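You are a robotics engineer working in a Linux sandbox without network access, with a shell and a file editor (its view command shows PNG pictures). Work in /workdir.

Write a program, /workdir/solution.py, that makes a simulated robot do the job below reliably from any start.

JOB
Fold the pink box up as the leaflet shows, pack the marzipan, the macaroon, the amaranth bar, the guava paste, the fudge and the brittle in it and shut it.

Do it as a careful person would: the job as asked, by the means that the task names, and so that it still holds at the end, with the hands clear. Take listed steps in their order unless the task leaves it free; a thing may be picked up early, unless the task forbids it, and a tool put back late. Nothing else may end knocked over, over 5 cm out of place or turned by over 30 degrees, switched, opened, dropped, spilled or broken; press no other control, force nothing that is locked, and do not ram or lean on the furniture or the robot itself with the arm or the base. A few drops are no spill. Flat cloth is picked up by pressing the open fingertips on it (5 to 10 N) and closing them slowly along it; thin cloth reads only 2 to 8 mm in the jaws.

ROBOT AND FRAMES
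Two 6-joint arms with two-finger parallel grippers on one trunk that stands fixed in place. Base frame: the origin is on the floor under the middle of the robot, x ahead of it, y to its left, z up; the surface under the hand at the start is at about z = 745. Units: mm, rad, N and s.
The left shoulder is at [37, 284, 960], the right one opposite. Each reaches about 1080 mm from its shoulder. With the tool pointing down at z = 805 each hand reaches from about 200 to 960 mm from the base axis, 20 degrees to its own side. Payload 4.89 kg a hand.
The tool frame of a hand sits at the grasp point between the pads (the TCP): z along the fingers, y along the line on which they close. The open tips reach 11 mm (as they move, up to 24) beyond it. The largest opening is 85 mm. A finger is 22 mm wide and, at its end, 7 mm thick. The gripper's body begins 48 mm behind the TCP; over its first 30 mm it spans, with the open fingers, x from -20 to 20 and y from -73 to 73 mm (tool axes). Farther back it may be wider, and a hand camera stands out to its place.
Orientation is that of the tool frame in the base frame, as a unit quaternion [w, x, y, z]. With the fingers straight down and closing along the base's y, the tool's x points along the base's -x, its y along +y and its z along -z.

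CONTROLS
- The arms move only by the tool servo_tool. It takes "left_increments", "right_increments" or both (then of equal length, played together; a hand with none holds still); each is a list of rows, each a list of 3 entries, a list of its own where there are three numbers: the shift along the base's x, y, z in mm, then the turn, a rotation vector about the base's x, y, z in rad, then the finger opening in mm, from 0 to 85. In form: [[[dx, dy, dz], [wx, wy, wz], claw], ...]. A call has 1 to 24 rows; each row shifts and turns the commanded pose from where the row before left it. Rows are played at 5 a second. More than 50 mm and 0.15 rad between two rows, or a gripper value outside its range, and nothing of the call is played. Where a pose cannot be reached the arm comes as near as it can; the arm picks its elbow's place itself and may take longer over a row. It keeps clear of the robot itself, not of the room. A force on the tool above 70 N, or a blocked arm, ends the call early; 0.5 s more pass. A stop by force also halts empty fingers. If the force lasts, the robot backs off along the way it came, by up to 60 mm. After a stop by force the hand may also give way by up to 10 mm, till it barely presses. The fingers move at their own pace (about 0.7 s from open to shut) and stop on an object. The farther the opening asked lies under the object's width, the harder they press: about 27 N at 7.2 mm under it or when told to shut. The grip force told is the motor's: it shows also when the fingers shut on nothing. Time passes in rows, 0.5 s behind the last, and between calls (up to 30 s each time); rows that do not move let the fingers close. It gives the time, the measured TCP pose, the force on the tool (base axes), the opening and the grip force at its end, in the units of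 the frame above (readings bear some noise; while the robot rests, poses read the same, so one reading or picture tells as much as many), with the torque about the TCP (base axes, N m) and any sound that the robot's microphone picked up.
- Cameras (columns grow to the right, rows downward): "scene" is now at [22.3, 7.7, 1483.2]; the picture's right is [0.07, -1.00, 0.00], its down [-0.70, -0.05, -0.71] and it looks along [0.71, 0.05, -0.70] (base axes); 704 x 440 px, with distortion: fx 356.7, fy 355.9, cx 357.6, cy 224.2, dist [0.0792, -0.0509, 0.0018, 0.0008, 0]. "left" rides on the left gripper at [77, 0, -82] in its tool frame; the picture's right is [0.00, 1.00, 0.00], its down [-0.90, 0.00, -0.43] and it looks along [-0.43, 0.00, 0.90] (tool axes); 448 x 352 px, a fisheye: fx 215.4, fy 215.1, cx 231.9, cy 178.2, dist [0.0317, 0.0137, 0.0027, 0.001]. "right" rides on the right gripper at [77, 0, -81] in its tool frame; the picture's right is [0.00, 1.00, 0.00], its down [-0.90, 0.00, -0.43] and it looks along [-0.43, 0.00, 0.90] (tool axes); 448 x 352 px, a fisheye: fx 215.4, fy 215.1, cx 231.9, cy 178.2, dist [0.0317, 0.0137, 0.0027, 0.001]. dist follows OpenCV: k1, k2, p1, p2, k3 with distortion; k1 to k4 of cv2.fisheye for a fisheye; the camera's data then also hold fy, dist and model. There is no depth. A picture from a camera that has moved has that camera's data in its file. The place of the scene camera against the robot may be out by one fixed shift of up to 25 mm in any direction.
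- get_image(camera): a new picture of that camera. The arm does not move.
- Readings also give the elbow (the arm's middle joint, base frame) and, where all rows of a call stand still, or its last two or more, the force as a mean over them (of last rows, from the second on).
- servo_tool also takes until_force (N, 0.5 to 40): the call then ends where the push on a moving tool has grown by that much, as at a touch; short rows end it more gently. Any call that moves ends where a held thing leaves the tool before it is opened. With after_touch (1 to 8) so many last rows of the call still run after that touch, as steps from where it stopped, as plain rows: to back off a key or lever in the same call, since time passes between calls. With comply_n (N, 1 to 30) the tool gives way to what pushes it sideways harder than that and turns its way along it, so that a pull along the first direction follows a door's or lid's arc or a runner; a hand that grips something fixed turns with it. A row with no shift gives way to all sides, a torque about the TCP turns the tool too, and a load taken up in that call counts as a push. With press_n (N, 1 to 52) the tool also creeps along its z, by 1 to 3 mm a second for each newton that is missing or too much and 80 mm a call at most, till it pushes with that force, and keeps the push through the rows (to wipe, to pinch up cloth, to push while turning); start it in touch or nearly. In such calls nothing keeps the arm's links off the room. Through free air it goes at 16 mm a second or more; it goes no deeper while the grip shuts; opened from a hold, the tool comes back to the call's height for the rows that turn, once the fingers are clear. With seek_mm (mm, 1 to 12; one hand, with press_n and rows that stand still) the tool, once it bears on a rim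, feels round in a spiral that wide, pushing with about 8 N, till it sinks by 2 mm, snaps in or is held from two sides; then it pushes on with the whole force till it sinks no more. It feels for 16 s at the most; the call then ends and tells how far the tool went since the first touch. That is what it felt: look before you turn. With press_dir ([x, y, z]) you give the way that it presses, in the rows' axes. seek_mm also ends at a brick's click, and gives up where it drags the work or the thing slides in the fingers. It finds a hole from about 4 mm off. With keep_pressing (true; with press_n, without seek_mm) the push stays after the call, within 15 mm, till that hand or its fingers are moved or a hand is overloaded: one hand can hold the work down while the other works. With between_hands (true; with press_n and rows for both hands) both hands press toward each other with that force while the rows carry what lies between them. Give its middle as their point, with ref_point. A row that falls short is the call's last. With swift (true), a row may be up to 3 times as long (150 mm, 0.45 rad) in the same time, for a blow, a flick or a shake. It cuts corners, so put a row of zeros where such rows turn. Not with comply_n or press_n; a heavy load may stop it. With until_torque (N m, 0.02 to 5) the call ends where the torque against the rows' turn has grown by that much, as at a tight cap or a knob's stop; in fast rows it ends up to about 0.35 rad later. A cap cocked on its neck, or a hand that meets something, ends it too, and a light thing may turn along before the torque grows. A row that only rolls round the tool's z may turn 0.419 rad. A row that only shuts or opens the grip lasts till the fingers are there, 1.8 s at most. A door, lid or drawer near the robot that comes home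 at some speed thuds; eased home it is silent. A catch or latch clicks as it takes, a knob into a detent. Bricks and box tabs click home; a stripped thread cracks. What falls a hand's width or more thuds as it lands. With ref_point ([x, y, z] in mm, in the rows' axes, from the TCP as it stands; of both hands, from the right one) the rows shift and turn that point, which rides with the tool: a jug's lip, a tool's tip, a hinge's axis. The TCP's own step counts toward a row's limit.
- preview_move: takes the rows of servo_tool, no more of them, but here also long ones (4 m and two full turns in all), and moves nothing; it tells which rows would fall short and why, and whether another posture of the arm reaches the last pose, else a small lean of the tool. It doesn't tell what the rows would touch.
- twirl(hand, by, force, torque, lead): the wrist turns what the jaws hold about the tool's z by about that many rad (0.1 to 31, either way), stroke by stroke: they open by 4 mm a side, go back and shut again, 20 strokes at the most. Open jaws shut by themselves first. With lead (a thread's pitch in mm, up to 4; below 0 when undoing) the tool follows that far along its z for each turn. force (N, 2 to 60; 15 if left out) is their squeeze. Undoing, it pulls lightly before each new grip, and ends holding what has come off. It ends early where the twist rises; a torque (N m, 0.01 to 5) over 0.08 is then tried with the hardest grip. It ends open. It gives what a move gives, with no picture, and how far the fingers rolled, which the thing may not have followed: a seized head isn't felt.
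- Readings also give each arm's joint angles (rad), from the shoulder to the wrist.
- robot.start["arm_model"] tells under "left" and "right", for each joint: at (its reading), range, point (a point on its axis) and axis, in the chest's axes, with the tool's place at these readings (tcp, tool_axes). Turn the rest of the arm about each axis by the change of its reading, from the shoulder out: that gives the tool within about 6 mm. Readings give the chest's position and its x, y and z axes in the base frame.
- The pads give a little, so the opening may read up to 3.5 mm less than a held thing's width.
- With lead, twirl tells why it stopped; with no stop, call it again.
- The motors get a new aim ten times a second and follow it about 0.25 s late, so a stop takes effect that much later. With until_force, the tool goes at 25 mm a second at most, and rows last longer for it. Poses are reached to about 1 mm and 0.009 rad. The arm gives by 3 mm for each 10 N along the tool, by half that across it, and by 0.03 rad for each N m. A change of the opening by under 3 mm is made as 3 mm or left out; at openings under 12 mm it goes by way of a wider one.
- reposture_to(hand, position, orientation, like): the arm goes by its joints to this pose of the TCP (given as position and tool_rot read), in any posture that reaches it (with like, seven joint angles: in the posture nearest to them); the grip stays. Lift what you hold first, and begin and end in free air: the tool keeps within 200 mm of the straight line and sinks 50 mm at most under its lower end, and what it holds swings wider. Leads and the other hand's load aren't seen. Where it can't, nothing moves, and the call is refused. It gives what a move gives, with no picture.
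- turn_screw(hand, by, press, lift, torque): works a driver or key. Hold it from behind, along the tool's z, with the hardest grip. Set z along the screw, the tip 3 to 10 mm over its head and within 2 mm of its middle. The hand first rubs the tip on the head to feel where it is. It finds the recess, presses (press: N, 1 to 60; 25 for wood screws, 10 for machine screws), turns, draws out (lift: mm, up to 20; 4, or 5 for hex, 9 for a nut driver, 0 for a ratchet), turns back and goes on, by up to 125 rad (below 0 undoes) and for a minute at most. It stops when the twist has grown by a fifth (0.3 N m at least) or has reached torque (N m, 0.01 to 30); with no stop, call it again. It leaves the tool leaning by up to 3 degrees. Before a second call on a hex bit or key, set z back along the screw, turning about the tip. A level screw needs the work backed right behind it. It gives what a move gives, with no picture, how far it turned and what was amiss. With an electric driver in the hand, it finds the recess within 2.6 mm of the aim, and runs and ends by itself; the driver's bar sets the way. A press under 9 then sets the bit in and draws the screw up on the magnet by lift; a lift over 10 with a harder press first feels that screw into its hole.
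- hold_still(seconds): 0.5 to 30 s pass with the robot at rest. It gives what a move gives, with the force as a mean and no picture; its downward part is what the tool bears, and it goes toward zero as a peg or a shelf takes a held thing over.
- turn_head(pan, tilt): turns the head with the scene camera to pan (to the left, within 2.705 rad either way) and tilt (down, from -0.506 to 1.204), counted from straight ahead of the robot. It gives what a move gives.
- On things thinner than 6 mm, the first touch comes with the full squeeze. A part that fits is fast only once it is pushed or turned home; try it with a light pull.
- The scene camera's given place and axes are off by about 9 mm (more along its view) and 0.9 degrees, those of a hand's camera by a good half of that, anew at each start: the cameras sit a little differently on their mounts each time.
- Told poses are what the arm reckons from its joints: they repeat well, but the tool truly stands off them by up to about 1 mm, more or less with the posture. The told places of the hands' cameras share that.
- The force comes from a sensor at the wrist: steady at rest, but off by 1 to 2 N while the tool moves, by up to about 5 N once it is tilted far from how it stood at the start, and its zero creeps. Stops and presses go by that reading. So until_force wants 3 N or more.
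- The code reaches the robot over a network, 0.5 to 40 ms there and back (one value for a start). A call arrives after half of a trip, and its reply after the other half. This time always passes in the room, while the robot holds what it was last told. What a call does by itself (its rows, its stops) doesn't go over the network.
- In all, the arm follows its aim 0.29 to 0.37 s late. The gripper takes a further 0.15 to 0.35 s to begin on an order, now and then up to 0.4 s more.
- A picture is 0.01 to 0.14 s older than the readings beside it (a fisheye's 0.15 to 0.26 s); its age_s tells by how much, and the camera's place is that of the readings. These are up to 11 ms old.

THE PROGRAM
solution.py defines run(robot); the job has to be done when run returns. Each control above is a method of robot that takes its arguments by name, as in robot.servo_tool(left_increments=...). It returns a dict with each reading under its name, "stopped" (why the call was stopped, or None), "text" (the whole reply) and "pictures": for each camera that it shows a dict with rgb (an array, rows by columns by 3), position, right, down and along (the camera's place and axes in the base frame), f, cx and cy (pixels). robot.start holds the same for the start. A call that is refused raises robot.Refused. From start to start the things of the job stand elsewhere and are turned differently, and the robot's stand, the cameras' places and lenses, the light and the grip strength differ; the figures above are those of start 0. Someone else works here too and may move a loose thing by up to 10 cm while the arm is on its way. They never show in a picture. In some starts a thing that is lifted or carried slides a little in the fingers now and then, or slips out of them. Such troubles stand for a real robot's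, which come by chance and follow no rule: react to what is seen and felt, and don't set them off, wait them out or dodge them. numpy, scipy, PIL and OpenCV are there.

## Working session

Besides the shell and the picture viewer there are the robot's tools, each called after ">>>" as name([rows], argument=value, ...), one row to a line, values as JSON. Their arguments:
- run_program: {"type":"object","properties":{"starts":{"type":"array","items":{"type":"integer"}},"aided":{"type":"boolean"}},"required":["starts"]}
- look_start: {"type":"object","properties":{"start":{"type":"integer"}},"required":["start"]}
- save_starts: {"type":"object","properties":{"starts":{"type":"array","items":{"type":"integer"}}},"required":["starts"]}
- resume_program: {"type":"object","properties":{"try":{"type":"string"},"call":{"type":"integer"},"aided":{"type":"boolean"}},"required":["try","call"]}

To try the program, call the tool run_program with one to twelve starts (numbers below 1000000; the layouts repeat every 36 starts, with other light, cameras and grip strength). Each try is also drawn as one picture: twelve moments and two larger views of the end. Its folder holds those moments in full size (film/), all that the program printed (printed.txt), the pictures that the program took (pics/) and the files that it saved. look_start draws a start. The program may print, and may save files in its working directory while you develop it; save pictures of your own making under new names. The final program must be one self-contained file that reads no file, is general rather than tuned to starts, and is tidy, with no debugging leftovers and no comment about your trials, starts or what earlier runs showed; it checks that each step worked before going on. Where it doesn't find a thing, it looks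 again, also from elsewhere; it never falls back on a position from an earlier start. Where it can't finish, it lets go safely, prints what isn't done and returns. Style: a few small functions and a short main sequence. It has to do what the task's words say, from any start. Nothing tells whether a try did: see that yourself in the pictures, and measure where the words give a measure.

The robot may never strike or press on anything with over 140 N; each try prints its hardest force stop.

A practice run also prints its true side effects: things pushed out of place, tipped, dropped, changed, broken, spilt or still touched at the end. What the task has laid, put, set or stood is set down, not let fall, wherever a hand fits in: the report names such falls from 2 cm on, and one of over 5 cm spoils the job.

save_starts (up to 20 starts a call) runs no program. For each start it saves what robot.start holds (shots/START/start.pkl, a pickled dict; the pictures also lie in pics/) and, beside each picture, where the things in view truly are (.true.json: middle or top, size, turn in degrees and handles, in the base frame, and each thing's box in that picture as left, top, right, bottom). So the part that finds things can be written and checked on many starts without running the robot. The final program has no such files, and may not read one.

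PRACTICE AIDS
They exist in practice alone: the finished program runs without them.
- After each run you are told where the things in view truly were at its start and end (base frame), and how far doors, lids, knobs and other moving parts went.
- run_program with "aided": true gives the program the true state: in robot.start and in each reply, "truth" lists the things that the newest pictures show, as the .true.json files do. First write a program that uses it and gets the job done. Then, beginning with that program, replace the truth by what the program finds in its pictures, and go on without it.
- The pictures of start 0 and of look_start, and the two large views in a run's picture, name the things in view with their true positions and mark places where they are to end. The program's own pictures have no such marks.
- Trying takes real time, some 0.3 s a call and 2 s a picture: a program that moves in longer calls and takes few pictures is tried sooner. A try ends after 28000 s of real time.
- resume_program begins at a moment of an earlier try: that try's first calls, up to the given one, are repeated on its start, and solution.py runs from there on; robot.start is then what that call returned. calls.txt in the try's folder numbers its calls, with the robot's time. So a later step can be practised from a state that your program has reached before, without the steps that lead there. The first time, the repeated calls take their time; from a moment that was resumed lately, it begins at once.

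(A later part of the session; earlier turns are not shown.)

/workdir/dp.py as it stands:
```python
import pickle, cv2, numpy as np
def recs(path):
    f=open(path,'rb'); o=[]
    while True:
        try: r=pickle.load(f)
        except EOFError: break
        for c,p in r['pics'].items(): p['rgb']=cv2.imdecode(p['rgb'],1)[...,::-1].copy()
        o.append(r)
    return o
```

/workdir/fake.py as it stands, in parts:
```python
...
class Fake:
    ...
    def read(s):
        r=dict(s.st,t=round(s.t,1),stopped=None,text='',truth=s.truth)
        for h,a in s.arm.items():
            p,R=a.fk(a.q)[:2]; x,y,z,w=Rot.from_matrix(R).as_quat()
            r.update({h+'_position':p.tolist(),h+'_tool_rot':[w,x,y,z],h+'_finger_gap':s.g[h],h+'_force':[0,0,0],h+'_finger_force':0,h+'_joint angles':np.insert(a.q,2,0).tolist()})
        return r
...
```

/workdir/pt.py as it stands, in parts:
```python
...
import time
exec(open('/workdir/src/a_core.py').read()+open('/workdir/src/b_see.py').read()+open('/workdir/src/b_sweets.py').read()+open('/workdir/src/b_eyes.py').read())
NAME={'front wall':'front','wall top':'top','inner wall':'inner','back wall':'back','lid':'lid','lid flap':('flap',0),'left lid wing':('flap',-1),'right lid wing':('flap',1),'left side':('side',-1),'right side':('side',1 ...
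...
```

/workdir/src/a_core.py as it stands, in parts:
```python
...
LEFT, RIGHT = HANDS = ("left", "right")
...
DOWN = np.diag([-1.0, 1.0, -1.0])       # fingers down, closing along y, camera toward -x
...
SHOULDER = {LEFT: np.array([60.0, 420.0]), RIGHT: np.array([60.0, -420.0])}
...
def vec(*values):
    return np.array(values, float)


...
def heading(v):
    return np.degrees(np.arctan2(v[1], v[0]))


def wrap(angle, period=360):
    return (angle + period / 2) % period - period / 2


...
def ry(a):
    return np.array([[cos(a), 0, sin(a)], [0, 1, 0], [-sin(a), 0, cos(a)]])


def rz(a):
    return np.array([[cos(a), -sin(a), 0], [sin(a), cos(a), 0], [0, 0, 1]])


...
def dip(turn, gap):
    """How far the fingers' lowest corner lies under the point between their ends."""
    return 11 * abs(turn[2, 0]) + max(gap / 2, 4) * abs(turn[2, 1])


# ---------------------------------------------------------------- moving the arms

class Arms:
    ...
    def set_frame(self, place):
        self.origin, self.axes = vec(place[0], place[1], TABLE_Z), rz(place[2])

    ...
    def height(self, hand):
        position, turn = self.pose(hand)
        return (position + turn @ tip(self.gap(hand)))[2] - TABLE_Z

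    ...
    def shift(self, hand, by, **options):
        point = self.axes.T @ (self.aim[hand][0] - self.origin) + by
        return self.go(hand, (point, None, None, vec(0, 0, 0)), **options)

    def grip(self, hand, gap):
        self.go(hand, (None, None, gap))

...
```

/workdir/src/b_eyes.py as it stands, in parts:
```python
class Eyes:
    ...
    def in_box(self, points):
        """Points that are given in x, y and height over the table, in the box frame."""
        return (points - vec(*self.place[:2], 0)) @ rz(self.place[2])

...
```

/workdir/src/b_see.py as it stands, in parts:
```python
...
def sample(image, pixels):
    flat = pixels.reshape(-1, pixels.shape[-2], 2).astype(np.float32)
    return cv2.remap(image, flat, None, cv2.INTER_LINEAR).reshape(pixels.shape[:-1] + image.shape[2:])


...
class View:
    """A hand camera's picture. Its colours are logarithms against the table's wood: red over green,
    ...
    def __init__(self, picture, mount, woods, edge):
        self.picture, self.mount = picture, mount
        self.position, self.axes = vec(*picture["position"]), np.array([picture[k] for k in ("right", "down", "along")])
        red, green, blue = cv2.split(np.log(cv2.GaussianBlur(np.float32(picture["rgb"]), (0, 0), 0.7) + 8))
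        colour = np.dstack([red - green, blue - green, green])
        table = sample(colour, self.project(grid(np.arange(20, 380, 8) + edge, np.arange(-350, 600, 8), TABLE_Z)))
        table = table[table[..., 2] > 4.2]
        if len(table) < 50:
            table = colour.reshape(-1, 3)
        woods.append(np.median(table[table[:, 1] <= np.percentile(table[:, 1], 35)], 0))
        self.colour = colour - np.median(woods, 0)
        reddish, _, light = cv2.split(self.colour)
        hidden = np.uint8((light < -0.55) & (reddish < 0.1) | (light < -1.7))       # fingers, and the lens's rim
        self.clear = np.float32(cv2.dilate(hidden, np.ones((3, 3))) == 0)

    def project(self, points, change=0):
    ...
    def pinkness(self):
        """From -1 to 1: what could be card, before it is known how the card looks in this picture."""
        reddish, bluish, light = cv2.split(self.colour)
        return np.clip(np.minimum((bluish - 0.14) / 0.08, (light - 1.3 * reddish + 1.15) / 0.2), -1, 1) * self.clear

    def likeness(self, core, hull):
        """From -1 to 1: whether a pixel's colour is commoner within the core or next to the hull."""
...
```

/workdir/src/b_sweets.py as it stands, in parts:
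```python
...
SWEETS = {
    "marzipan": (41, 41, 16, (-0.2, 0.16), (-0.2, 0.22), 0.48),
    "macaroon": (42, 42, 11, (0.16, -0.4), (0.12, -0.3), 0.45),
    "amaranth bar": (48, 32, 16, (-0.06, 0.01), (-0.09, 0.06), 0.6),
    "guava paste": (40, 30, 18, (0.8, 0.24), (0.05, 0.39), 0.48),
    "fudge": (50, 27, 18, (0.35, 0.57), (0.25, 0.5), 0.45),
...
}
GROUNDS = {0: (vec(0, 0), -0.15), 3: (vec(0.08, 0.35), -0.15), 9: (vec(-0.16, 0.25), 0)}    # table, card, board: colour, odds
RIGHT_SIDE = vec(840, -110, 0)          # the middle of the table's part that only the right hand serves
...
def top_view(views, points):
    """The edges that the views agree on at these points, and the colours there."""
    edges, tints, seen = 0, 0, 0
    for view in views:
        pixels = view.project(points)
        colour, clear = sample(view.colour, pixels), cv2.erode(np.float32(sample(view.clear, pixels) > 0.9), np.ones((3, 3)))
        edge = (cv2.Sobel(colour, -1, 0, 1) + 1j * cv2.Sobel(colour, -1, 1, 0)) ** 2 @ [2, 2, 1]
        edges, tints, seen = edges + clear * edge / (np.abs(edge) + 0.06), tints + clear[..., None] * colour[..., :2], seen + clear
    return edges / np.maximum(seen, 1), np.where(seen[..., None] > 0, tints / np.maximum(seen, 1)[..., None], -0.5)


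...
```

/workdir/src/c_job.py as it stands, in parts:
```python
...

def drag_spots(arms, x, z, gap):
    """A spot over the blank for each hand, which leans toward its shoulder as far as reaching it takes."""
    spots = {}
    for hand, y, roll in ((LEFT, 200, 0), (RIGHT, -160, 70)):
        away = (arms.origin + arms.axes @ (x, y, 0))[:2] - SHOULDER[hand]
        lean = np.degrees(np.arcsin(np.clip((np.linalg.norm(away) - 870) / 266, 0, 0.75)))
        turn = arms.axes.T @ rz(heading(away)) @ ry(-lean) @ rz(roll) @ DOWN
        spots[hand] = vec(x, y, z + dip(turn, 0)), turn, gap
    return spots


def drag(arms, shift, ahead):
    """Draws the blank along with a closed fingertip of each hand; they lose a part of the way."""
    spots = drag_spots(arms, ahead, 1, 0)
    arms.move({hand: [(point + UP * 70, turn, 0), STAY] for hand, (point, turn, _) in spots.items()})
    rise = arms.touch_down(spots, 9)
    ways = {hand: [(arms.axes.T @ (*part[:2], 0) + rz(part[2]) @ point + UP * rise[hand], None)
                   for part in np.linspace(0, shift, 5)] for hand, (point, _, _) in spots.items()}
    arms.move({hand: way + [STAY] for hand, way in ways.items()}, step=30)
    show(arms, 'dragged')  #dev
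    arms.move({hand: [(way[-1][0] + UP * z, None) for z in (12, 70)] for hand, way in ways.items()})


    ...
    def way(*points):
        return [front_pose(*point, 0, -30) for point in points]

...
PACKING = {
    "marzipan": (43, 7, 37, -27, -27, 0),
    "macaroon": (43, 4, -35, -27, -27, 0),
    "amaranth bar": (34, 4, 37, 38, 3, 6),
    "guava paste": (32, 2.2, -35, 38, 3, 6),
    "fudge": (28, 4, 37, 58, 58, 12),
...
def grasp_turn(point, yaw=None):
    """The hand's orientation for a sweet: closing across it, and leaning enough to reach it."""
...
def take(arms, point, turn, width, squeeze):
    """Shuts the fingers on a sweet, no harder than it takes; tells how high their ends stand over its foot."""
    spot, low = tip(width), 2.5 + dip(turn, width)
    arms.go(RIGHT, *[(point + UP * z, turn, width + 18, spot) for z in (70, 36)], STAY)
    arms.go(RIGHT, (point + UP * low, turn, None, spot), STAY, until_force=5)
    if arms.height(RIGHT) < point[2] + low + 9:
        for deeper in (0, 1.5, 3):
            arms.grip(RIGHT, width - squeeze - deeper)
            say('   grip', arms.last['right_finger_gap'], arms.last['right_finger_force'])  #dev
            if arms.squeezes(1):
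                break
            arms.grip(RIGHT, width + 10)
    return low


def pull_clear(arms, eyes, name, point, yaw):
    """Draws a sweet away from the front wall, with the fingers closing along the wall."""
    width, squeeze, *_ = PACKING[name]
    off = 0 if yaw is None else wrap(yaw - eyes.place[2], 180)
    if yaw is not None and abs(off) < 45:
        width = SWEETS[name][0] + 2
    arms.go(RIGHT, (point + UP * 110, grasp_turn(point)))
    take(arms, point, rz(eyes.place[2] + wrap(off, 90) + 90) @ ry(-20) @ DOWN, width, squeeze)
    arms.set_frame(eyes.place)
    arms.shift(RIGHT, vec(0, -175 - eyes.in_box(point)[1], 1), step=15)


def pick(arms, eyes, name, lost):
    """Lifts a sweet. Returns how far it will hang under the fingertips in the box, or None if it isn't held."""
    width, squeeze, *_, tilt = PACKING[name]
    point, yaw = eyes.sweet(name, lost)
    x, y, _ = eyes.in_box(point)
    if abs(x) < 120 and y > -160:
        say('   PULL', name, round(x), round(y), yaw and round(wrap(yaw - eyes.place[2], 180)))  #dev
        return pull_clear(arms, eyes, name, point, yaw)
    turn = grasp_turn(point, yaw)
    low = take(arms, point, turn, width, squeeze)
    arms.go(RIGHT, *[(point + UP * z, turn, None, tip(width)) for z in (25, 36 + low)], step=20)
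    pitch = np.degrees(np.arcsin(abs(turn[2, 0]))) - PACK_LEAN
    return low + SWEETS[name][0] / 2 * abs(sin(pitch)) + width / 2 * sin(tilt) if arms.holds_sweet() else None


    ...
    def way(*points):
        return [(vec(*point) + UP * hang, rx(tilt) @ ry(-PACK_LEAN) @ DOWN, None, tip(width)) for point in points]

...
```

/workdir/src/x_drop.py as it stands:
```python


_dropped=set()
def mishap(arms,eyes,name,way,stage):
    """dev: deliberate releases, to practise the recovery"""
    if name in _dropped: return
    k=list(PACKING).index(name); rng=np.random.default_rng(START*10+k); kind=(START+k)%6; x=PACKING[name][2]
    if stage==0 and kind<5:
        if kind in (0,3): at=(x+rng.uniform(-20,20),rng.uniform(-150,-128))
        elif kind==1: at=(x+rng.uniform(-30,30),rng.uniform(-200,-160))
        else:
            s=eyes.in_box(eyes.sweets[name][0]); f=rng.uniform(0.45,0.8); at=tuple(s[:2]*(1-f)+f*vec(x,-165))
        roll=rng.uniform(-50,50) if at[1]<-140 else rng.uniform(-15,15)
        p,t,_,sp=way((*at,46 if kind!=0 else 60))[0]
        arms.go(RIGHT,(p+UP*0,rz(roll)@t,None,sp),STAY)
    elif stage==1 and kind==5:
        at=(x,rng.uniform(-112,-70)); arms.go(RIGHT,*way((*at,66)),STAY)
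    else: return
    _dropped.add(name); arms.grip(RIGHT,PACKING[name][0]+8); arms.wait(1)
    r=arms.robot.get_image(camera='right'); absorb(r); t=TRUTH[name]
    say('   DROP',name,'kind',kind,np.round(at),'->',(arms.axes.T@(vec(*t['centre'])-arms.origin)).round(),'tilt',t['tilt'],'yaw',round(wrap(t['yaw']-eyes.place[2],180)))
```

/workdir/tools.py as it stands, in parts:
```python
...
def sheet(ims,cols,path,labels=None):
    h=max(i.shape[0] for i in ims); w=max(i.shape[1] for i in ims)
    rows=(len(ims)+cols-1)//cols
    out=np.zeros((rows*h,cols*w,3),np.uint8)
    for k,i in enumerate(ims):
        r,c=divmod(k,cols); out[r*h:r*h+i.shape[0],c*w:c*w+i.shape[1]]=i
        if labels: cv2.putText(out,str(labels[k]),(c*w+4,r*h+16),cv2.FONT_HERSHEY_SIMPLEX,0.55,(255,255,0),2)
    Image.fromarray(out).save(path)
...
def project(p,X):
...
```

```bash
cd /workdir && python - <<'E'
def sub(f,a,b,n=1):
    s=open(f).read(); assert s.count(a)==n,(f,a,s.count(a)); open(f,'w').write(s.replace(a,b))
A,J,Y,S,V='src/a_core.py','src/c_job.py','src/b_eyes.py','src/b_sweets.py','src/b_see.py'
sub(V,'''        reddish, _, light = cv2.split(self.colour)
        hidden = np.uint8((light < -0.55) & (reddish < 0.1) | (light < -1.7))       # fingers, and the lens's rim
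        self.clear = np.float32(cv2.dilate(hidden, np.ones((3, 3))) == 0)
''','''        reddish, bluish, light = cv2.split(self.colour)
        hidden = (light < -0.55) & (reddish < 0.1) & (bluish > 0.1) | (light < -1.7)    # fingers, the lens's rim
        self.clear = np.float32(cv2.dilate(np.uint8(hidden), np.ones((3, 3))) == 0)
''')
sub(S,'(np.abs(edge) + 0.06)','(np.abs(edge) + 0.045)')
sub(S,'''GROUNDS = {0: (vec(0, 0), -0.15), 3: (vec(0.08, 0.35), -0.15), 9: (vec(-0.16, 0.25), 0)}    # table, card, board: colour, odds''',
'''GROUNDS = {0: (vec(0, 0), -0.1), 9: (vec(-0.16, 0.25), 0)}      # table and board, by height: colour, odds''')
s=open(J).read(); a=s.index('def drag_spots'); b=s.index('def drag(')
s=s[:a]+'''def drag_spots(arms, x, z, gap):
    """A spot over the blank for each hand."""
    spots = {}
    for hand, y, roll in ((LEFT, 200, 0), (RIGHT, -160, 70)):
        turn = arms.axes.T @ leaning(hand, arms.origin + arms.axes @ (x, y, 0), roll)
        spots[hand] = vec(x, y, z + dip(turn, 0)), turn, gap
    return spots


'''+s[b:]
a=s.index('def pull_clear'); b=s.index('def pick(')
s=s[:a]+'''def pull_clear(arms, eyes, name, point, yaw):
    """Draws a sweet away from the front wall, with the fingers closing along the wall."""
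    width, squeeze, *_ = PACKING[name]
    if yaw is None:
        yaw = eyes.place[2] + 90
    elif abs(wrap(yaw - eyes.place[2], 180)) < 45:
        yaw, width = yaw + 90, SWEETS[name][0] + 2
    take(arms, point, leaning(RIGHT, point, wrap(yaw - heading(point[:2] - SHOULDER[RIGHT]), 180)), width, squeeze)
    arms.set_frame(eyes.place)
    arms.shift(RIGHT, vec(0, -172 - eyes.in_box(point)[1], 1), step=15)


'''+s[b:]
open(J,'w').write(s)
sub(A,'''# ---------------------------------------------------------------- moving the arms''','''def leaning(hand, point, roll):
    """Fingers down, but leaning toward the hand's shoulder as far as reaching the point takes."""
    away = point[:2] - SHOULDER[hand]
    lean = np.degrees(np.arcsin(np.clip((np.linalg.norm(away) - 870) / 266, 0, 0.75)))
    return rz(heading(away)) @ ry(-lean) @ rz(roll) @ DOWN


# ---------------------------------------------------------------- moving the arms''')
sub(J,'''            arms.grip(RIGHT, width + 10)
    return low
''','''            arms.grip(RIGHT, width + 10)
    return max(low, arms.height(RIGHT) - point[2])
''')
sub(J,'''        return pull_clear(arms, eyes, name, point, yaw)
    turn = grasp_turn(point, yaw)
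''','''        pull_clear(arms, eyes, name, point, yaw)
        return None
    if yaw is None and point[2] == 0:   # off the board, the fingers close along its edge
        yaw = 90
    turn = grasp_turn(point, yaw)
''')
sub('src/x_drop.py',"way((*at,46 if kind!=0 else 60))","way((*at,46))")
E
./mk src/x_drop.py && python -c "import solution" && rm -f log.txt data.pkl; python s15.py | grep -v "marz w\|maca w\|fudg w"
```

```text
marz close 6 true [0.58 0.69 0.81 0.82] junk [-0.11  0.    0.05] beaten 0 below0 0 e>8 0 yaw>15 0
maca close 6 true [0.26 0.28 0.34 0.45] junk [-1.04 -0.99 -0.96] beaten 0 below0 0 e>8 0 yaw>15 0
amar wood 33 true [-0.2  -0.13  0.09  0.25] junk [-0.13 -0.07  0.03] beaten 4 below0 8 e>8 5 yaw>15 1
amar close 24 true [-0.11 -0.05  0.15  0.28] junk [-0.13 -0.04  0.  ] beaten 0 below0 4 e>8 2 yaw>15 1
guav wood 10 true [0.02 0.06 0.11 0.17] junk [-0.27 -0.01  0.02] beaten 0 below0 0 e>8 1 yaw>15 2
guav close 6 true [0.05 0.1  0.16 0.22] junk [-0.42 -0.07  0.22] beaten 1 below0 0 e>8 3 yaw>15 1
fudg close 6 true [0.33 0.38 0.44 0.49] junk [-0.92 -0.52 -0.43] beaten 0 below0 0 e>8 0 yaw>15 0
brit wood 30 true [-0.07 -0.01  0.05  0.09] junk [-0.09  0.04  0.05] beaten 3 below0 5 e>8 2 yaw>15 0
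brit close 18 true [-0.06 -0.01  0.07  0.14] junk [-0.04  0.11  0.17] beaten 3 below0 3 e>8 3 yaw>15 0
```

>>> run_program(starts=[64,65,66,69,71,54], aided=true)

```text
start 64: the program ran to its end; ended at 761 s after 495 calls; force stops 0; side effects: fudge was let fall 3 cm into its place; picture: runs/036_start64/film.png
truly, at the start (base frame, mm): pink box middle [791.0, 246.0, 746.0], turned 11.0 degrees; marzipan middle [775.0, -41.0, 762.0], turned -76.0 degrees; pink box inside top [790.0, 248.0, 748.0], turned 11.0 degrees; macaroon middle [704.0, -54.0, 764.0], turned -83.0 degrees; amaranth bar middle [789.0, -117.0, 763.0], turned -74.0 degrees; guava paste middle [719.0, -131.0, 763.0], turned -76.0 degrees; fudge middle [804.0, -194.0, 763.0], turned -83.0 degrees; brittle middle [733.0, -207.0, 762.0], turned -74.0 degrees; pink box left side middle [676.0, 223.0, 746.0], turned to 0.0 degrees (shut 90.0, open 0.0); pink box left back ear middle [652.0, 342.0, 746.0], turned to 0.0 degrees (shut 90.0, open 0.0); pink box back wall middle [767.0, 366.0, 746.0], turned to -0.0 degrees (shut 90.0, open 0.0); sweets board middle [754.0, -124.0, 749.0], turned -170.0 degrees; pink box left front ear middle [701.0, 103.0, 746.0], turned to -0.0 degrees (shut 90.0, open 0.0); pink box left lid wing middle [638.0, 462.0, 746.0], turned to 0.0 degrees (shut 90.0, open 0.0); pink box front wall middle [815.0, 127.0, 746.0], turned to -0.0 degrees (shut 90.0, open 0.0); pink box lid middle [743.0, 480.0, 746.0], turned to 0.0 degrees (shut 90.0, open 0.0)
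truly, at the end (base frame, mm): pink box middle [759.0, 172.0, 746.0], turned 25.0 degrees; marzipan middle [816.0, 150.0, 756.0], turned -127.0 degrees; pink box inside top [758.0, 173.0, 748.0], turned 25.0 degrees; macaroon middle [754.0, 123.0, 758.0], turned -92.0 degrees; amaranth bar middle [789.0, 194.0, 757.0], turned -157.0 degrees; guava paste middle [728.0, 166.0, 757.0], turned -155.0 degrees; fudge middle [849.0, -22.0, 759.0], turned 114.0 degrees; brittle middle [733.0, -209.0, 762.0], turned -74.0 degrees; pink box lid flap middle [636.0, 437.0, 878.0], turned to 84.8 degrees (shut 90.0, open 0.0); pink box wall top middle [798.0, 87.0, 796.0], turned to 92.3 degrees (shut 90.0, open 0.0); pink box left side middle [676.0, 133.0, 772.0], turned to 90.7 degrees (shut 90.0, open 0.0); pink box inner wall middle [796.0, 90.0, 772.0], turned to 86.9 degrees (shut 90.0, open 0.0); pink box front wall middle [799.0, 84.0, 772.0], turned to 89.4 degrees (shut 90.0, open 0.0); pink box lid middle [666.0, 372.0, 815.0], turned to -1.1 degrees (shut 90.0, open 0.0); pink box right lid wing middle [747.0, 402.0, 834.0], turned to 93.0 degrees (shut 90.0, open 0.0); pink box left lid wing middle [590.0, 330.0, 834.0], turned to 92.1 degrees (shut 90.0, open 0.0)
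truly, parts that move: pink box left side turns from 90 (shut) to 0 (open) degrees: 0 at the start, 0 to 138.6 on the way, 90.7 at the end; pink box left back ear turns from 90 (shut) to 0 (open) degrees: 0 at the start, -8.3 to 160.8 on the way, 86.3 at the end; pink box back wall turns from 90 (shut) to 0 (open) degrees: -0 at the start, -0.2 to 31.4 on the way, 29.6 at the end; pink box left front ear turns from 90 (shut) to 0 (open) degrees: -0 at the start, -8.3 to 158.4 on the way, 89.6 at the end; pink box left lid wing turns from 90 (shut) to 0 (open) degrees: 0 at the start, 0 to 164.9 on the way, 92.1 at the end; pink box front wall turns from 90 (shut) to 0 (open) degrees: -0 at the start, -0 to 91.4 on the way, 89.4 at the end; pink box lid turns from 90 (shut) to 0 (open) degrees: 0 at the start, -1.1 to 8.5 on the way, -1.1 at the end; pink box right side turns from 90 (shut) to 0 (open) degrees: -0 at the start, -0 to 136.9 on the way, 89.5 at the end
Not done (the fudge is not to be seen): packing the sweets, shutting the lid

start 65: the program ran to its end; ended at 761 s after 473 calls; force stops 0; side effects: sweet marzipan was dropped, not set down; marzipan was let fall 6 cm into its place; fudge was let fall 5 cm into its place; picture: runs/036_start65/film.png
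truly, at the start (base frame, mm): pink box middle [861.0, 243.0, 746.0], turned 6.0 degrees; marzipan middle [754.0, -282.0, 762.0], turned 120.0 degrees; pink box inside top [861.0, 244.0, 748.0], turned 6.0 degrees; macaroon middle [819.0, -251.0, 764.0], turned 113.0 degrees; amaranth bar middle [721.0, -212.0, 763.0], turned 122.0 degrees; guava paste middle [785.0, -180.0, 763.0], turned 120.0 degrees; fudge middle [687.0, -141.0, 763.0], turned 113.0 degrees; brittle middle [752.0, -110.0, 762.0], turned 122.0 degrees; pink box left side middle [745.0, 231.0, 746.0], turned to 0.0 degrees (shut 90.0, open 0.0); pink box left back ear middle [733.0, 352.0, 746.0], turned to 0.0 degrees (shut 90.0, open 0.0); pink box left front ear middle [757.0, 109.0, 746.0], turned to -0.0 degrees (shut 90.0, open 0.0); sweets board middle [753.0, -196.0, 749.0], turned 26.0 degrees; pink box back wall middle [849.0, 364.0, 746.0], turned to -0.0 degrees (shut 90.0, open 0.0); pink box front wall middle [873.0, 122.0, 746.0], turned to -0.0 degrees (shut 90.0, open 0.0); pink box left lid wing middle [730.0, 473.0, 746.0], turned to 0.0 degrees (shut 90.0, open 0.0); pink box wall top middle [876.0, 93.0, 746.0], turned to -0.0 degrees (shut 90.0, open 0.0)
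truly, at the end (base frame, mm): pink box middle [750.0, 175.0, 746.0], turned 22.0 degrees; marzipan middle [806.0, 143.0, 756.0], turned -85.0 degrees; pink box inside top [749.0, 177.0, 748.0], turned 22.0 degrees; macaroon middle [742.0, 122.0, 758.0], turned 61.0 degrees; amaranth bar middle [785.0, 195.0, 757.0], turned -158.0 degrees; guava paste middle [722.0, 169.0, 757.0], turned -157.0 degrees; fudge middle [849.0, 33.0, 754.0], turned 22.0 degrees; brittle middle [752.0, -110.0, 762.0], turned 122.0 degrees; pink box lid flap middle [638.0, 448.0, 875.0], turned to 83.6 degrees (shut 90.0, open 0.0); pink box wall top middle [785.0, 89.0, 796.0], turned to 91.7 degrees (shut 90.0, open 0.0); pink box left side middle [665.0, 141.0, 772.0], turned to 89.9 degrees (shut 90.0, open 0.0); pink box inner wall middle [784.0, 92.0, 772.0], turned to 87.5 degrees (shut 90.0, open 0.0); pink box front wall middle [787.0, 86.0, 772.0], turned to 89.4 degrees (shut 90.0, open 0.0); pink box left lid wing middle [589.0, 342.0, 832.0], turned to 94.8 degrees (shut 90.0, open 0.0); pink box lid middle [666.0, 380.0, 813.0], turned to -1.0 degrees (shut 90.0, open 0.0); pink box right lid wing middle [747.0, 407.0, 832.0], turned to 94.7 degrees (shut 90.0, open 0.0)
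truly, parts that move: pink box left side turns from 90 (shut) to 0 (open) degrees: 0 at the start, 0 to 137.9 on the way, 89.9 at the end; pink box left back ear turns from 90 (shut) to 0 (open) degrees: 0 at the start, -6.9 to 162.3 on the way, 85.4 at the end; pink box left front ear turns from 90 (shut) to 0 (open) degrees: -0 at the start, -6.9 to 158.4 on the way, 89.6 at the end; pink box back wall turns from 90 (shut) to 0 (open) degrees: -0 at the start, -0.1 to 29.6 on the way, 28.8 at the end; pink box front wall turns from 90 (shut) to 0 (open) degrees: -0 at the start, -0.1 to 91.5 on the way, 89.4 at the end; pink box left lid wing turns from 90 (shut) to 0 (open) degrees: 0 at the start, 0 to 166 on the way, 94.8 at the end; pink box wall top turns from 90 (shut) to 0 (open) degrees: -0 at the start, -0.1 to 94.3 on the way, 91.7 at the end; pink box inner wall turns from 90 (shut) to 0 (open) degrees: 0 at the start, 0 to 110.3 on the way, 87.5 at the end
Not done (the fudge is not to be seen): packing the sweets, shutting the lid

start 66: the program ran to its end; ended at 745 s after 482 calls; force stops 0; side effects: guava paste was let fall 5 cm into its place; picture: runs/036_start66/film.png
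truly, at the start (base frame, mm): pink box middle [789.0, 146.0, 746.0], turned -30.0 degrees; marzipan middle [785.0, -156.0, 762.0], turned 10.0 degrees; pink box inside top [790.0, 147.0, 748.0], turned -30.0 degrees; macaroon middle [792.0, -228.0, 764.0], turned 3.0 degrees; amaranth bar middle [862.0, -149.0, 763.0], turned 12.0 degrees; guava paste middle [869.0, -220.0, 763.0], turned 10.0 degrees; fudge middle [940.0, -141.0, 763.0], turned 3.0 degrees; brittle middle [947.0, -212.0, 762.0], turned 12.0 degrees; pink box left front ear middle [627.0, 98.0, 746.0], turned to -0.0 degrees (shut 90.0, open 0.0); pink box left side middle [688.0, 204.0, 746.0], turned to -0.0 degrees (shut 90.0, open 0.0); pink box front wall middle [728.0, 40.0, 746.0], turned to -0.0 degrees (shut 90.0, open 0.0); pink box wall top middle [714.0, 16.0, 746.0], turned to -0.0 degrees (shut 90.0, open 0.0); pink box inner wall middle [700.0, -8.0, 746.0], turned to -0.0 degrees (shut 90.0, open 0.0); pink box left back ear middle [749.0, 309.0, 746.0], turned to 0.0 degrees (shut 90.0, open 0.0); sweets board middle [866.0, -184.0, 749.0], turned -84.0 degrees; pink box back wall middle [850.0, 251.0, 746.0], turned to -0.0 degrees (shut 90.0, open 0.0)
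truly, at the end (base frame, mm): pink box middle [753.0, 121.0, 746.0], turned 37.0 degrees; marzipan middle [815.0, 110.0, 756.0], turned -38.0 degrees; pink box inside top [752.0, 122.0, 748.0], turned 37.0 degrees; macaroon middle [743.0, 84.0, 758.0], turned -21.0 degrees; amaranth bar middle [781.0, 151.0, 757.0], turned 37.0 degrees; guava paste middle [771.0, -9.0, 754.0], turned 37.0 degrees; fudge middle [940.0, -141.0, 763.0], turned 3.0 degrees; brittle middle [947.0, -212.0, 762.0], turned 12.0 degrees; pink box lid flap middle [563.0, 372.0, 838.0], turned to 83.2 degrees (shut 90.0, open 0.0); pink box left side middle [680.0, 66.0, 772.0], turned to 91.1 degrees (shut 90.0, open 0.0); pink box wall top middle [809.0, 46.0, 796.0], turned to 94.8 degrees (shut 90.0, open 0.0); pink box left back ear middle [645.0, 159.0, 771.0], turned to 85.9 degrees (shut 90.0, open 0.0); pink box inner wall middle [807.0, 49.0, 771.0], turned to 84.4 degrees (shut 90.0, open 0.0); pink box front wall middle [811.0, 43.0, 772.0], turned to 89.5 degrees (shut 90.0, open 0.0); pink box right lid wing middle [684.0, 355.0, 811.0], turned to 92.4 degrees (shut 90.0, open 0.0); pink box right side middle [826.0, 176.0, 772.0], turned to 89.8 degrees (shut 90.0, open 0.0)
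truly, parts that move: pink box left front ear turns from 90 (shut) to 0 (open) degrees: -0 at the start, -9.9 to 157.7 on the way, 89.6 at the end; pink box left side turns from 90 (shut) to 0 (open) degrees: -0 at the start, -0 to 139.3 on the way, 91.1 at the end; pink box front wall turns from 90 (shut) to 0 (open) degrees: -0 at the start, -0 to 91.6 on the way, 89.5 at the end; pink box wall top turns from 90 (shut) to 0 (open) degrees: -0 at the start, -0.2 to 94.9 on the way, 94.8 at the end; pink box inner wall turns from 90 (shut) to 0 (open) degrees: -0 at the start, -0 to 110 on the way, 84.4 at the end; pink box left back ear turns from 90 (shut) to 0 (open) degrees: 0 at the start, -9.8 to 160.4 on the way, 85.9 at the end; pink box back wall turns from 90 (shut) to 0 (open) degrees: -0 at the start, -0.1 to 30.1 on the way, 20.2 at the end; pink box right front ear turns from 90 (shut) to 0 (open) degrees: -0 at the start, -3.9 to 160.7 on the way, 89.6 at the end
Not done (the guava paste is not to be seen): packing the sweets, shutting the lid

start 69: the program ran to its end; ended at 846 s after 541 calls; force stops 0; side effects: fudge was let fall 3 cm into its place; picture: runs/036_start69/film.png
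truly, at the start (base frame, mm): pink box middle [812.0, 199.0, 746.0], turned 3.0 degrees; marzipan middle [875.0, -142.0, 762.0], turned -158.0 degrees; pink box inside top [812.0, 201.0, 748.0], turned 3.0 degrees; macaroon middle [853.0, -74.0, 764.0], turned -165.0 degrees; amaranth bar middle [801.0, -167.0, 763.0], turned -156.0 degrees; guava paste middle [779.0, -98.0, 763.0], turned -158.0 degrees; fudge middle [727.0, -191.0, 763.0], turned -165.0 degrees; brittle middle [705.0, -123.0, 762.0], turned -156.0 degrees; sweets board middle [790.0, -133.0, 749.0], turned 108.0 degrees; pink box left side middle [696.0, 193.0, 746.0], turned to 0.0 degrees (shut 90.0, open 0.0); pink box left back ear middle [690.0, 314.0, 746.0], turned to 0.0 degrees (shut 90.0, open 0.0); pink box left front ear middle [702.0, 71.0, 746.0], turned to -0.0 degrees (shut 90.0, open 0.0); pink box inner wall middle [821.0, 21.0, 746.0], turned to 0.0 degrees (shut 90.0, open 0.0); teal t-shirt middle [976.0, -362.0, 781.0], its own corners (two of the hem, then the upper outer ends) [[981.0, -441.0, 750.0], [972.0, -369.0, 750.0], [1074.0, -313.0, 750.0], [899.0, -417.0, 750.0]], the middle of its top edge [999.0, -278.0, 754.0], 21% lying open; pink box wall top middle [820.0, 49.0, 746.0], turned to -0.0 degrees (shut 90.0, open 0.0); washing tray middle [985.0, -365.0, 775.0], turned 0.0 degrees
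truly, at the end (base frame, mm): pink box middle [702.0, 184.0, 746.0], turned 19.0 degrees; marzipan middle [755.0, 151.0, 756.0], turned 126.0 degrees; pink box inside top [701.0, 185.0, 748.0], turned 19.0 degrees; macaroon middle [685.0, 130.0, 758.0], turned 117.0 degrees; amaranth bar middle [735.0, 201.0, 757.0], turned -163.0 degrees; guava paste middle [666.0, 178.0, 757.0], turned -162.0 degrees; fudge middle [792.0, 47.0, 759.0], turned 106.0 degrees; brittle middle [705.0, -123.0, 762.0], turned -156.0 degrees; pink box lid flap middle [607.0, 464.0, 875.0], turned to 83.3 degrees (shut 90.0, open 0.0); pink box wall top middle [732.0, 95.0, 796.0], turned to 93.1 degrees (shut 90.0, open 0.0); pink box left side middle [615.0, 154.0, 772.0], turned to 89.6 degrees (shut 90.0, open 0.0); pink box right lid wing middle [716.0, 416.0, 832.0], turned to 89.3 degrees (shut 90.0, open 0.0); pink box lid middle [631.0, 394.0, 813.0], turned to -1.1 degrees (shut 90.0, open 0.0); pink box inner wall middle [730.0, 99.0, 772.0], turned to 86.0 degrees (shut 90.0, open 0.0); pink box front wall middle [733.0, 92.0, 772.0], turned to 89.4 degrees (shut 90.0, open 0.0); pink box left lid wing middle [552.0, 361.0, 832.0], turned to 95.3 degrees (shut 90.0, open 0.0)
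truly, parts that move: pink box left side turns from 90 (shut) to 0 (open) degrees: 0 at the start, 0 to 135.2 on the way, 89.6 at the end; pink box left back ear turns from 90 (shut) to 0 (open) degrees: 0 at the start, -1.7 to 162.8 on the way, 86.4 at the end; pink box left front ear turns from 90 (shut) to 0 (open) degrees: -0 at the start, -1.7 to 162.2 on the way, 89.6 at the end; pink box inner wall turns from 90 (shut) to 0 (open) degrees: 0 at the start, 0 to 109.1 on the way, 86 at the end; pink box wall top turns from 90 (shut) to 0 (open) degrees: -0 at the start, -0.2 to 96.6 on the way, 93.1 at the end; pink box back wall turns from 90 (shut) to 0 (open) degrees: -0 at the start, -0.1 to 29 on the way, 28.7 at the end; pink box front wall turns from 90 (shut) to 0 (open) degrees: -0 at the start, -0 to 91.4 on the way, 89.4 at the end; pink box right back ear turns from 90 (shut) to 0 (open) degrees: 0 at the start, -5.3 to 164.1 on the way, 85.4 at the end
Not done (the fudge is not to be seen): packing the sweets, shutting the lid

start 71: the program ran to its end; ended at 812 s after 501 calls; force stops 0; side effects: fudge was let fall 4 cm into its place; picture: runs/036_start71/film.png
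truly, at the start (base frame, mm): pink box middle [799.0, 336.0, 746.0], turned 9.0 degrees; marzipan middle [747.0, 0.0, 762.0], turned 10.0 degrees; pink box inside top [798.0, 338.0, 748.0], turned 9.0 degrees; macaroon middle [755.0, -71.0, 764.0], turned 3.0 degrees; amaranth bar middle [824.0, 9.0, 763.0], turned 12.0 degrees; guava paste middle [832.0, -63.0, 763.0], turned 10.0 degrees; fudge middle [902.0, 17.0, 763.0], turned 3.0 degrees; brittle middle [910.0, -54.0, 762.0], turned 12.0 degrees; pink box left side middle [683.0, 318.0, 746.0], turned to 0.0 degrees (shut 90.0, open 0.0); pink box left front ear middle [702.0, 197.0, 746.0], turned to -0.0 degrees (shut 90.0, open 0.0); pink box left back ear middle [665.0, 438.0, 746.0], turned to 0.0 degrees (shut 90.0, open 0.0); pink box front wall middle [817.0, 216.0, 746.0], turned to -0.0 degrees (shut 90.0, open 0.0); pink box wall top middle [821.0, 188.0, 746.0], turned to -0.0 degrees (shut 90.0, open 0.0); pink box back wall middle [780.0, 456.0, 746.0], turned to -0.0 degrees (shut 90.0, open 0.0); pink box inner wall middle [826.0, 160.0, 746.0], turned to 0.0 degrees (shut 90.0, open 0.0); pink box left lid wing middle [656.0, 559.0, 746.0], turned to 0.0 degrees (shut 90.0, open 0.0)
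truly, at the end (base frame, mm): pink box middle [708.0, 200.0, 746.0], turned 18.0 degrees; marzipan middle [760.0, 171.0, 756.0], turned -41.0 degrees; pink box inside top [707.0, 201.0, 748.0], turned 18.0 degrees; macaroon middle [694.0, 148.0, 758.0], turned -29.0 degrees; amaranth bar middle [742.0, 218.0, 757.0], turned 18.0 degrees; guava paste middle [677.0, 197.0, 757.0], turned 17.0 degrees; fudge middle [790.0, 86.0, 759.0], turned -69.0 degrees; brittle middle [915.0, -67.0, 762.0], turned 16.0 degrees; pink box lid flap middle [618.0, 475.0, 883.0], turned to 83.0 degrees (shut 90.0, open 0.0); pink box wall top middle [737.0, 111.0, 796.0], turned to 91.9 degrees (shut 90.0, open 0.0); pink box lid middle [640.0, 408.0, 818.0], turned to -0.7 degrees (shut 90.0, open 0.0); pink box left lid wing middle [560.0, 374.0, 837.0], turned to 91.8 degrees (shut 90.0, open 0.0); pink box right lid wing middle [723.0, 427.0, 837.0], turned to 95.7 degrees (shut 90.0, open 0.0); pink box front wall middle [738.0, 108.0, 772.0], turned to 89.4 degrees (shut 90.0, open 0.0); pink box inner wall middle [736.0, 114.0, 772.0], turned to 87.2 degrees (shut 90.0, open 0.0); pink box left side middle [621.0, 171.0, 772.0], turned to 89.4 degrees (shut 90.0, open 0.0)
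truly, parts that move: pink box left side turns from 90 (shut) to 0 (open) degrees: 0 at the start, 0 to 137.7 on the way, 89.4 at the end; pink box left front ear turns from 90 (shut) to 0 (open) degrees: -0 at the start, -6.4 to 158.7 on the way, 89.6 at the end; pink box left back ear turns from 90 (shut) to 0 (open) degrees: 0 at the start, -6.4 to 159 on the way, 86.1 at the end; pink box front wall turns from 90 (shut) to 0 (open) degrees: -0 at the start, -0.1 to 91.4 on the way, 89.4 at the end; pink box wall top turns from 90 (shut) to 0 (open) degrees: -0 at the start, -0.2 to 98 on the way, 91.9 at the end; pink box back wall turns from 90 (shut) to 0 (open) degrees: -0 at the start, -0.1 to 30.8 on the way, 30.8 at the end; pink box inner wall turns from 90 (shut) to 0 (open) degrees: 0 at the start, 0 to 109.9 on the way, 87.2 at the end; pink box left lid wing turns from 90 (shut) to 0 (open) degrees: 0 at the start, 0 to 162.2 on the way, 91.8 at the end
Not done (the fudge is not to be seen): packing the sweets, shutting the lid

start 54: the program ran to its end; ended at 832 s after 542 calls; force stops 0; side effects: sweet peanut was dropped, not set down; brittle was let fall 6 cm into its place; picture: runs/036_start54/film.png
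truly, at the start (base frame, mm): pink box middle [755.0, 228.0, 746.0], turned 5.0 degrees; marzipan middle [940.0, -172.0, 762.0], turned -178.0 degrees; pink box inside top [755.0, 230.0, 748.0], turned 5.0 degrees; macaroon middle [943.0, -101.0, 764.0], turned 175.0 degrees; amaranth bar middle [862.0, -170.0, 763.0], turned -176.0 degrees; guava paste middle [865.0, -98.0, 763.0], turned -178.0 degrees; fudge middle [784.0, -167.0, 763.0], turned 175.0 degrees; brittle middle [787.0, -95.0, 762.0], turned -176.0 degrees; pink box left side middle [639.0, 218.0, 746.0], turned to 0.0 degrees (shut 90.0, open 0.0); pink box left front ear middle [649.0, 96.0, 746.0], turned to -0.0 degrees (shut 90.0, open 0.0); sweets board middle [863.0, -134.0, 749.0], turned 88.0 degrees; pink box left back ear middle [629.0, 339.0, 746.0], turned to 0.0 degrees (shut 90.0, open 0.0); pink box front wall middle [765.0, 107.0, 746.0], turned to -0.0 degrees (shut 90.0, open 0.0); pink box inner wall middle [770.0, 51.0, 746.0], turned to 0.0 degrees (shut 90.0, open 0.0); pink box wall top middle [768.0, 78.0, 746.0], turned to -0.0 degrees (shut 90.0, open 0.0); pink box back wall middle [745.0, 349.0, 746.0], turned to -0.0 degrees (shut 90.0, open 0.0)
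truly, at the end (base frame, mm): pink box middle [710.0, 176.0, 746.0], turned 16.0 degrees; brittle middle [756.0, 49.0, 753.0], turned -154.0 degrees; pink box wall top middle [736.0, 86.0, 796.0], turned to 92.1 degrees (shut 90.0, open 0.0); pink box lid flap middle [734.0, 94.0, 782.0], turned to 88.5 degrees (shut 90.0, open 0.0); pink box front wall middle [737.0, 83.0, 772.0], turned to 89.4 degrees (shut 90.0, open 0.0); pink box inner wall middle [735.0, 90.0, 772.0], turned to 87.1 degrees (shut 90.0, open 0.0); sweets board middle [863.0, -134.0, 749.0], turned 88.0 degrees; pink box lid middle [708.0, 183.0, 799.0], turned to 90.8 degrees (shut 90.0, open 0.0); pink box left lid wing middle [627.0, 155.0, 780.0], turned to 94.8 degrees (shut 90.0, open 0.0); pink box left side middle [622.0, 150.0, 772.0], turned to 90.4 degrees (shut 90.0, open 0.0); pink box right side middle [798.0, 202.0, 772.0], turned to 89.4 degrees (shut 90.0, open 0.0); pink box back wall middle [682.0, 270.0, 772.0], turned to 87.3 degrees (shut 90.0, open 0.0); teal t-shirt middle [976.0, -362.0, 781.0], its own corners (two of the hem, then the upper outer ends) [[981.0, -441.0, 750.0], [972.0, -369.0, 750.0], [1074.0, -313.0, 750.0], [899.0, -417.0, 750.0]], the middle of its top edge [999.0, -278.0, 754.0], 21% lying open
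truly, parts that move: pink box left side turns from 90 (shut) to 0 (open) degrees: 0 at the start, 0 to 138.1 on the way, 90.4 at the end; pink box left front ear turns from 90 (shut) to 0 (open) degrees: -0 at the start, -7.4 to 159 on the way, 89.6 at the end; pink box left back ear turns from 90 (shut) to 0 (open) degrees: 0 at the start, -7.4 to 164 on the way, 86.6 at the end; pink box front wall turns from 90 (shut) to 0 (open) degrees: -0 at the start, -0.1 to 91.6 on the way, 89.4 at the end; pink box inner wall turns from 90 (shut) to 0 (open) degrees: 0 at the start, 0 to 110.4 on the way, 87.1 at the end; pink box wall top turns from 90 (shut) to 0 (open) degrees: -0 at the start, -0.1 to 94.4 on the way, 92.1 at the end; pink box back wall turns from 90 (shut) to 0 (open) degrees: -0 at the start, -0.2 to 87.3 on the way, 87.3 at the end; pink box right side turns from 90 (shut) to 0 (open) degrees: 0 at the start, 0 to 137.6 on the way, 89.4 at the end
The box is folded, packed and shut.
```

```bash
cd /workdir; for s in 64 65 66 69 71 54; do echo == $s; awk '/DROP/{f=1} f' runs/036_start$s/log.txt | grep "DROP\|PULL\|grip [0-9]\|touched\|reach\|LOST\|down \|ASTRAY" | sed 's/   //; s/ bar//; s/ paste//; s/grip /g/; s/tilt 0//; s/.*\(down [a-z]*\).*/OK/; s/LOST.*/L/; s/kind.*->//; s/NOTE.*/REACH/; s/\(touched [0-9]*\).*/\1/' | tr '\n' ' ' | sed 's/  */ /g; s/DROP/\n  D/g' | cut -c1-330; echo; done; ./lg 36 | grep "^==" | cut -c1-150
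```

```text
== 64

  D marzipan [ 2. -179. 8.] yaw 89 L g39.2 15.4 OK g42.3 17.3 
  D macaroon [ -36. -221. 19.] yaw 62 L g42.7 18.4 OK g33.9 18.0 
  D amaranth [ 41. -133. 9.] yaw -20 L PULL amaranth 44 -135 0 g46.5 0.5 g44.4 0.8 g43.8 0.1 L PULL amaranth 50 -140 -13 g52.8 30.0 L ASTRAY right [-2. 1.4 4.2] ASTRAY right [ 0.8 -1.9 -4.6] g33.9 18.4 OK g29.0 2.7 
  D guava [ -65. -196. 18.] yaw 14 L g30.4 1.8 OK g28.3 18.8 
  D fudge [ -2. -217. 14.] tilt 90 yaw 89 L 

== 65

  D marzipan [ 37. -53. 11.] tilt 180 yaw 73 g42.5 18.4 
  D macaroon [ -55. -135. 10.] yaw -77 L PULL macaroon -58 -136 None g42.5 18.3 L g42.9 17.7 OK g33.9 19.1 
  D amaranth [ 49. -186. 9.] yaw -4 L g33.9 18.1 OK g30.4 0.7 g29.2 2.3 
  D guava [ -48. -223. 14.] tilt 13 yaw -8 L g30.4 1.5 OK g28.1 18.9 
  D fudge [ 35. -173. 9.] tilt 180 yaw 0 L 

== 66

  D marzipan [ 35. -132. 8.] yaw -8 L PULL marzipan 34 -132 None g40.0 12.2 L g39.6 12.3 OK g41.0 20.8 L g42.8 16.2 
  D macaroon [ -54. -168. 10.] yaw 10 L g42.8 16.8 OK g34.6 16.4 
  D amaranth [ -4. -265. 9.] yaw -30 L g33.8 17.0 OK g29.2 2.5 
  D guava [ -66. -125. 9.] yaw 22 L PULL guava -76 -120 -63 L L 

== 69

  D marzipan [ 54. -126. 8.] yaw 0 L PULL marzipan 54 -127 None g40.3 7.6 L g40.0 8.0 touched 5 OK g42.3 5.3 
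  D macaroon [ -7. -200. 10.] yaw -14 L g42.8 21.1 OK g33.9 20.7 
  D amaranth [ 99. -170. 9.] tilt 180 yaw 16 L g33.9 20.6 OK g29.7 0.9 g29.1 2.1 
  D guava [ -23. -123. 9.] yaw 8 L PULL guava -25 -121 -88 g33.6 9.0 L g30.5 0.6 g29.1 1.9 touched 0 OK g28.3 21.1 
  D fudge [ 44. -161. 14.] tilt 90 yaw 88 L 

== 71

  D marzipan [ 34. -148. 8.] tilt 180 yaw 12 L PULL marzipan 35 -147 None g40.0 7.1 L g39.6 6.9 OK g42.8 18.2 
  D macaroon [ -30. -151. 10.] yaw 18 L PULL macaroon -33 -151 None g42.8 18.6 L g42.8 18.2 OK g34.4 18.1 
  D amaranth [ 38. -182. 9.] yaw -5 L g34.0 17.7 OK g30.8 1.0 g29.6 1.7 
  D guava [ -4. -225. 18.] yaw -2 L g30.4 0.8 g29.2 1.9 OK g28.4 18.8 
  D fudge [ 41. -137. 14.] tilt 90 yaw -87 L 

== 54

  D marzipan [ 27. -144. 8.] yaw -53 L PULL marzipan 29 -144 None g39.3 11.5 L g39.7 12.7 OK g42.4 18.1 
  D macaroon [ -21. -181. 10.] yaw -50 L g42.8 16.8 OK g34.0 17.3 
  D amaranth [ 39. -197. 9.] yaw -8 L g34.0 17.5 OK g29.6 2.5 
  D guava [ -37. -128. 9.] yaw -10 L PULL guava -36 -129 -6 g39.7 1.9 L g29.6 1.7 OK g28.3 17.5 
  D fudge [ -7. -242. 18.] yaw -24 L L L g27.9 17.1 OK g31.9 16.8 
  D brittle [ 2. -131. 16.] tilt 90 yaw 14 

== 54 L18 t=832.5 drags 3 locks 1 qu (0.62, '56.5') qmin (0.63, '488.7') | The box is folded, packed and shut.
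== 64 L28 t=682.6 drags 3 locks 1 qu (0.56, '43.7') qmin (0.65, '522.8') | Not done (the fudge is not to be seen): packing the sweets, shutting the li
== 65 L29 t=676.8 drags 4 locks 1 qu (0.72, '57.3') qmin (0.78, '127.2') | Not done (the fudge is not to be seen): packing the sweets, shutting the li
== 66 L30 t=615.6 drags 2 locks 1 qu (0.76, '45.1') qmin (0.76, '232.3') | Not done (the guava paste is not to be seen): packing the sweets, shutting 
== 69 L33 t=763.2 drags 4 locks 4 qu (0.4, '46.2') qmin (0.76, '474.6') | Not done (the fudge is not to be seen): packing the sweets, shutting the lid
== 71 L35 t=751.4 drags 4 locks 3 qu (0.59, '4.0') qmin (0.72, '462.6') | Not done (the fudge is not to be seen): packing the sweets, shutting the lid
```

```bash
cd /workdir && cat > s17.py <<'E'
import sys, numpy as np, cv2
from dp import recs
from tools import sheet
exec(''.join(open(f'/workdir/src/{n}.py').read() for n in ('a_core','b_see')))
ims=[];lab=[]
for a in sys.argv[1:]:
    run,name=a.split(':'); R=recs(f'runs/{run}/data.pkl'); got=[]
    for r in R:
        t=r['truth'].get(name)
        if not t or 'right' not in r['pics'] or not t['tilt'] or t['tilt']<60 or name in r['state']['packed']: continue
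        p=r['pics']['right']; v=View(p,r['state']['mounts']['right'],list(r['state']['woods']['right']),r['state']['edge'])
        u=v.project(np.array([t['centre']],float))[0]
        if not(40<u[0]<408 and 40<u[1]<312): continue
        c=cv2.getRectSubPix(np.ascontiguousarray(p['rgb']),(90,72),tuple(map(float,u)))
        top=v.project(np.array([[vec(*t['centre'][:2],2*t['centre'][2]-745)]])); col=sample(cv2.blur(v.colour,(3,3)),top)[0,0]
        got.append((cv2.resize(c,None,fx=3,fy=3,interpolation=cv2.INTER_CUBIC),f"{run[9:]} t{t['tilt']} "+' '.join('%.2f'%x for x in col[:2])))
    for im,l in got[:4:2]+got[3:4]: ims.append(im); lab.append(l)
sheet(ims,6,'/tmp/a.png',lab)
E
python s17.py 036_start64:fudge 036_start65:fudge 036_start69:fudge 036_start71:fudge 036_start54:brittle "034_start58:amaranth bar"
```

```text
(no output)
```

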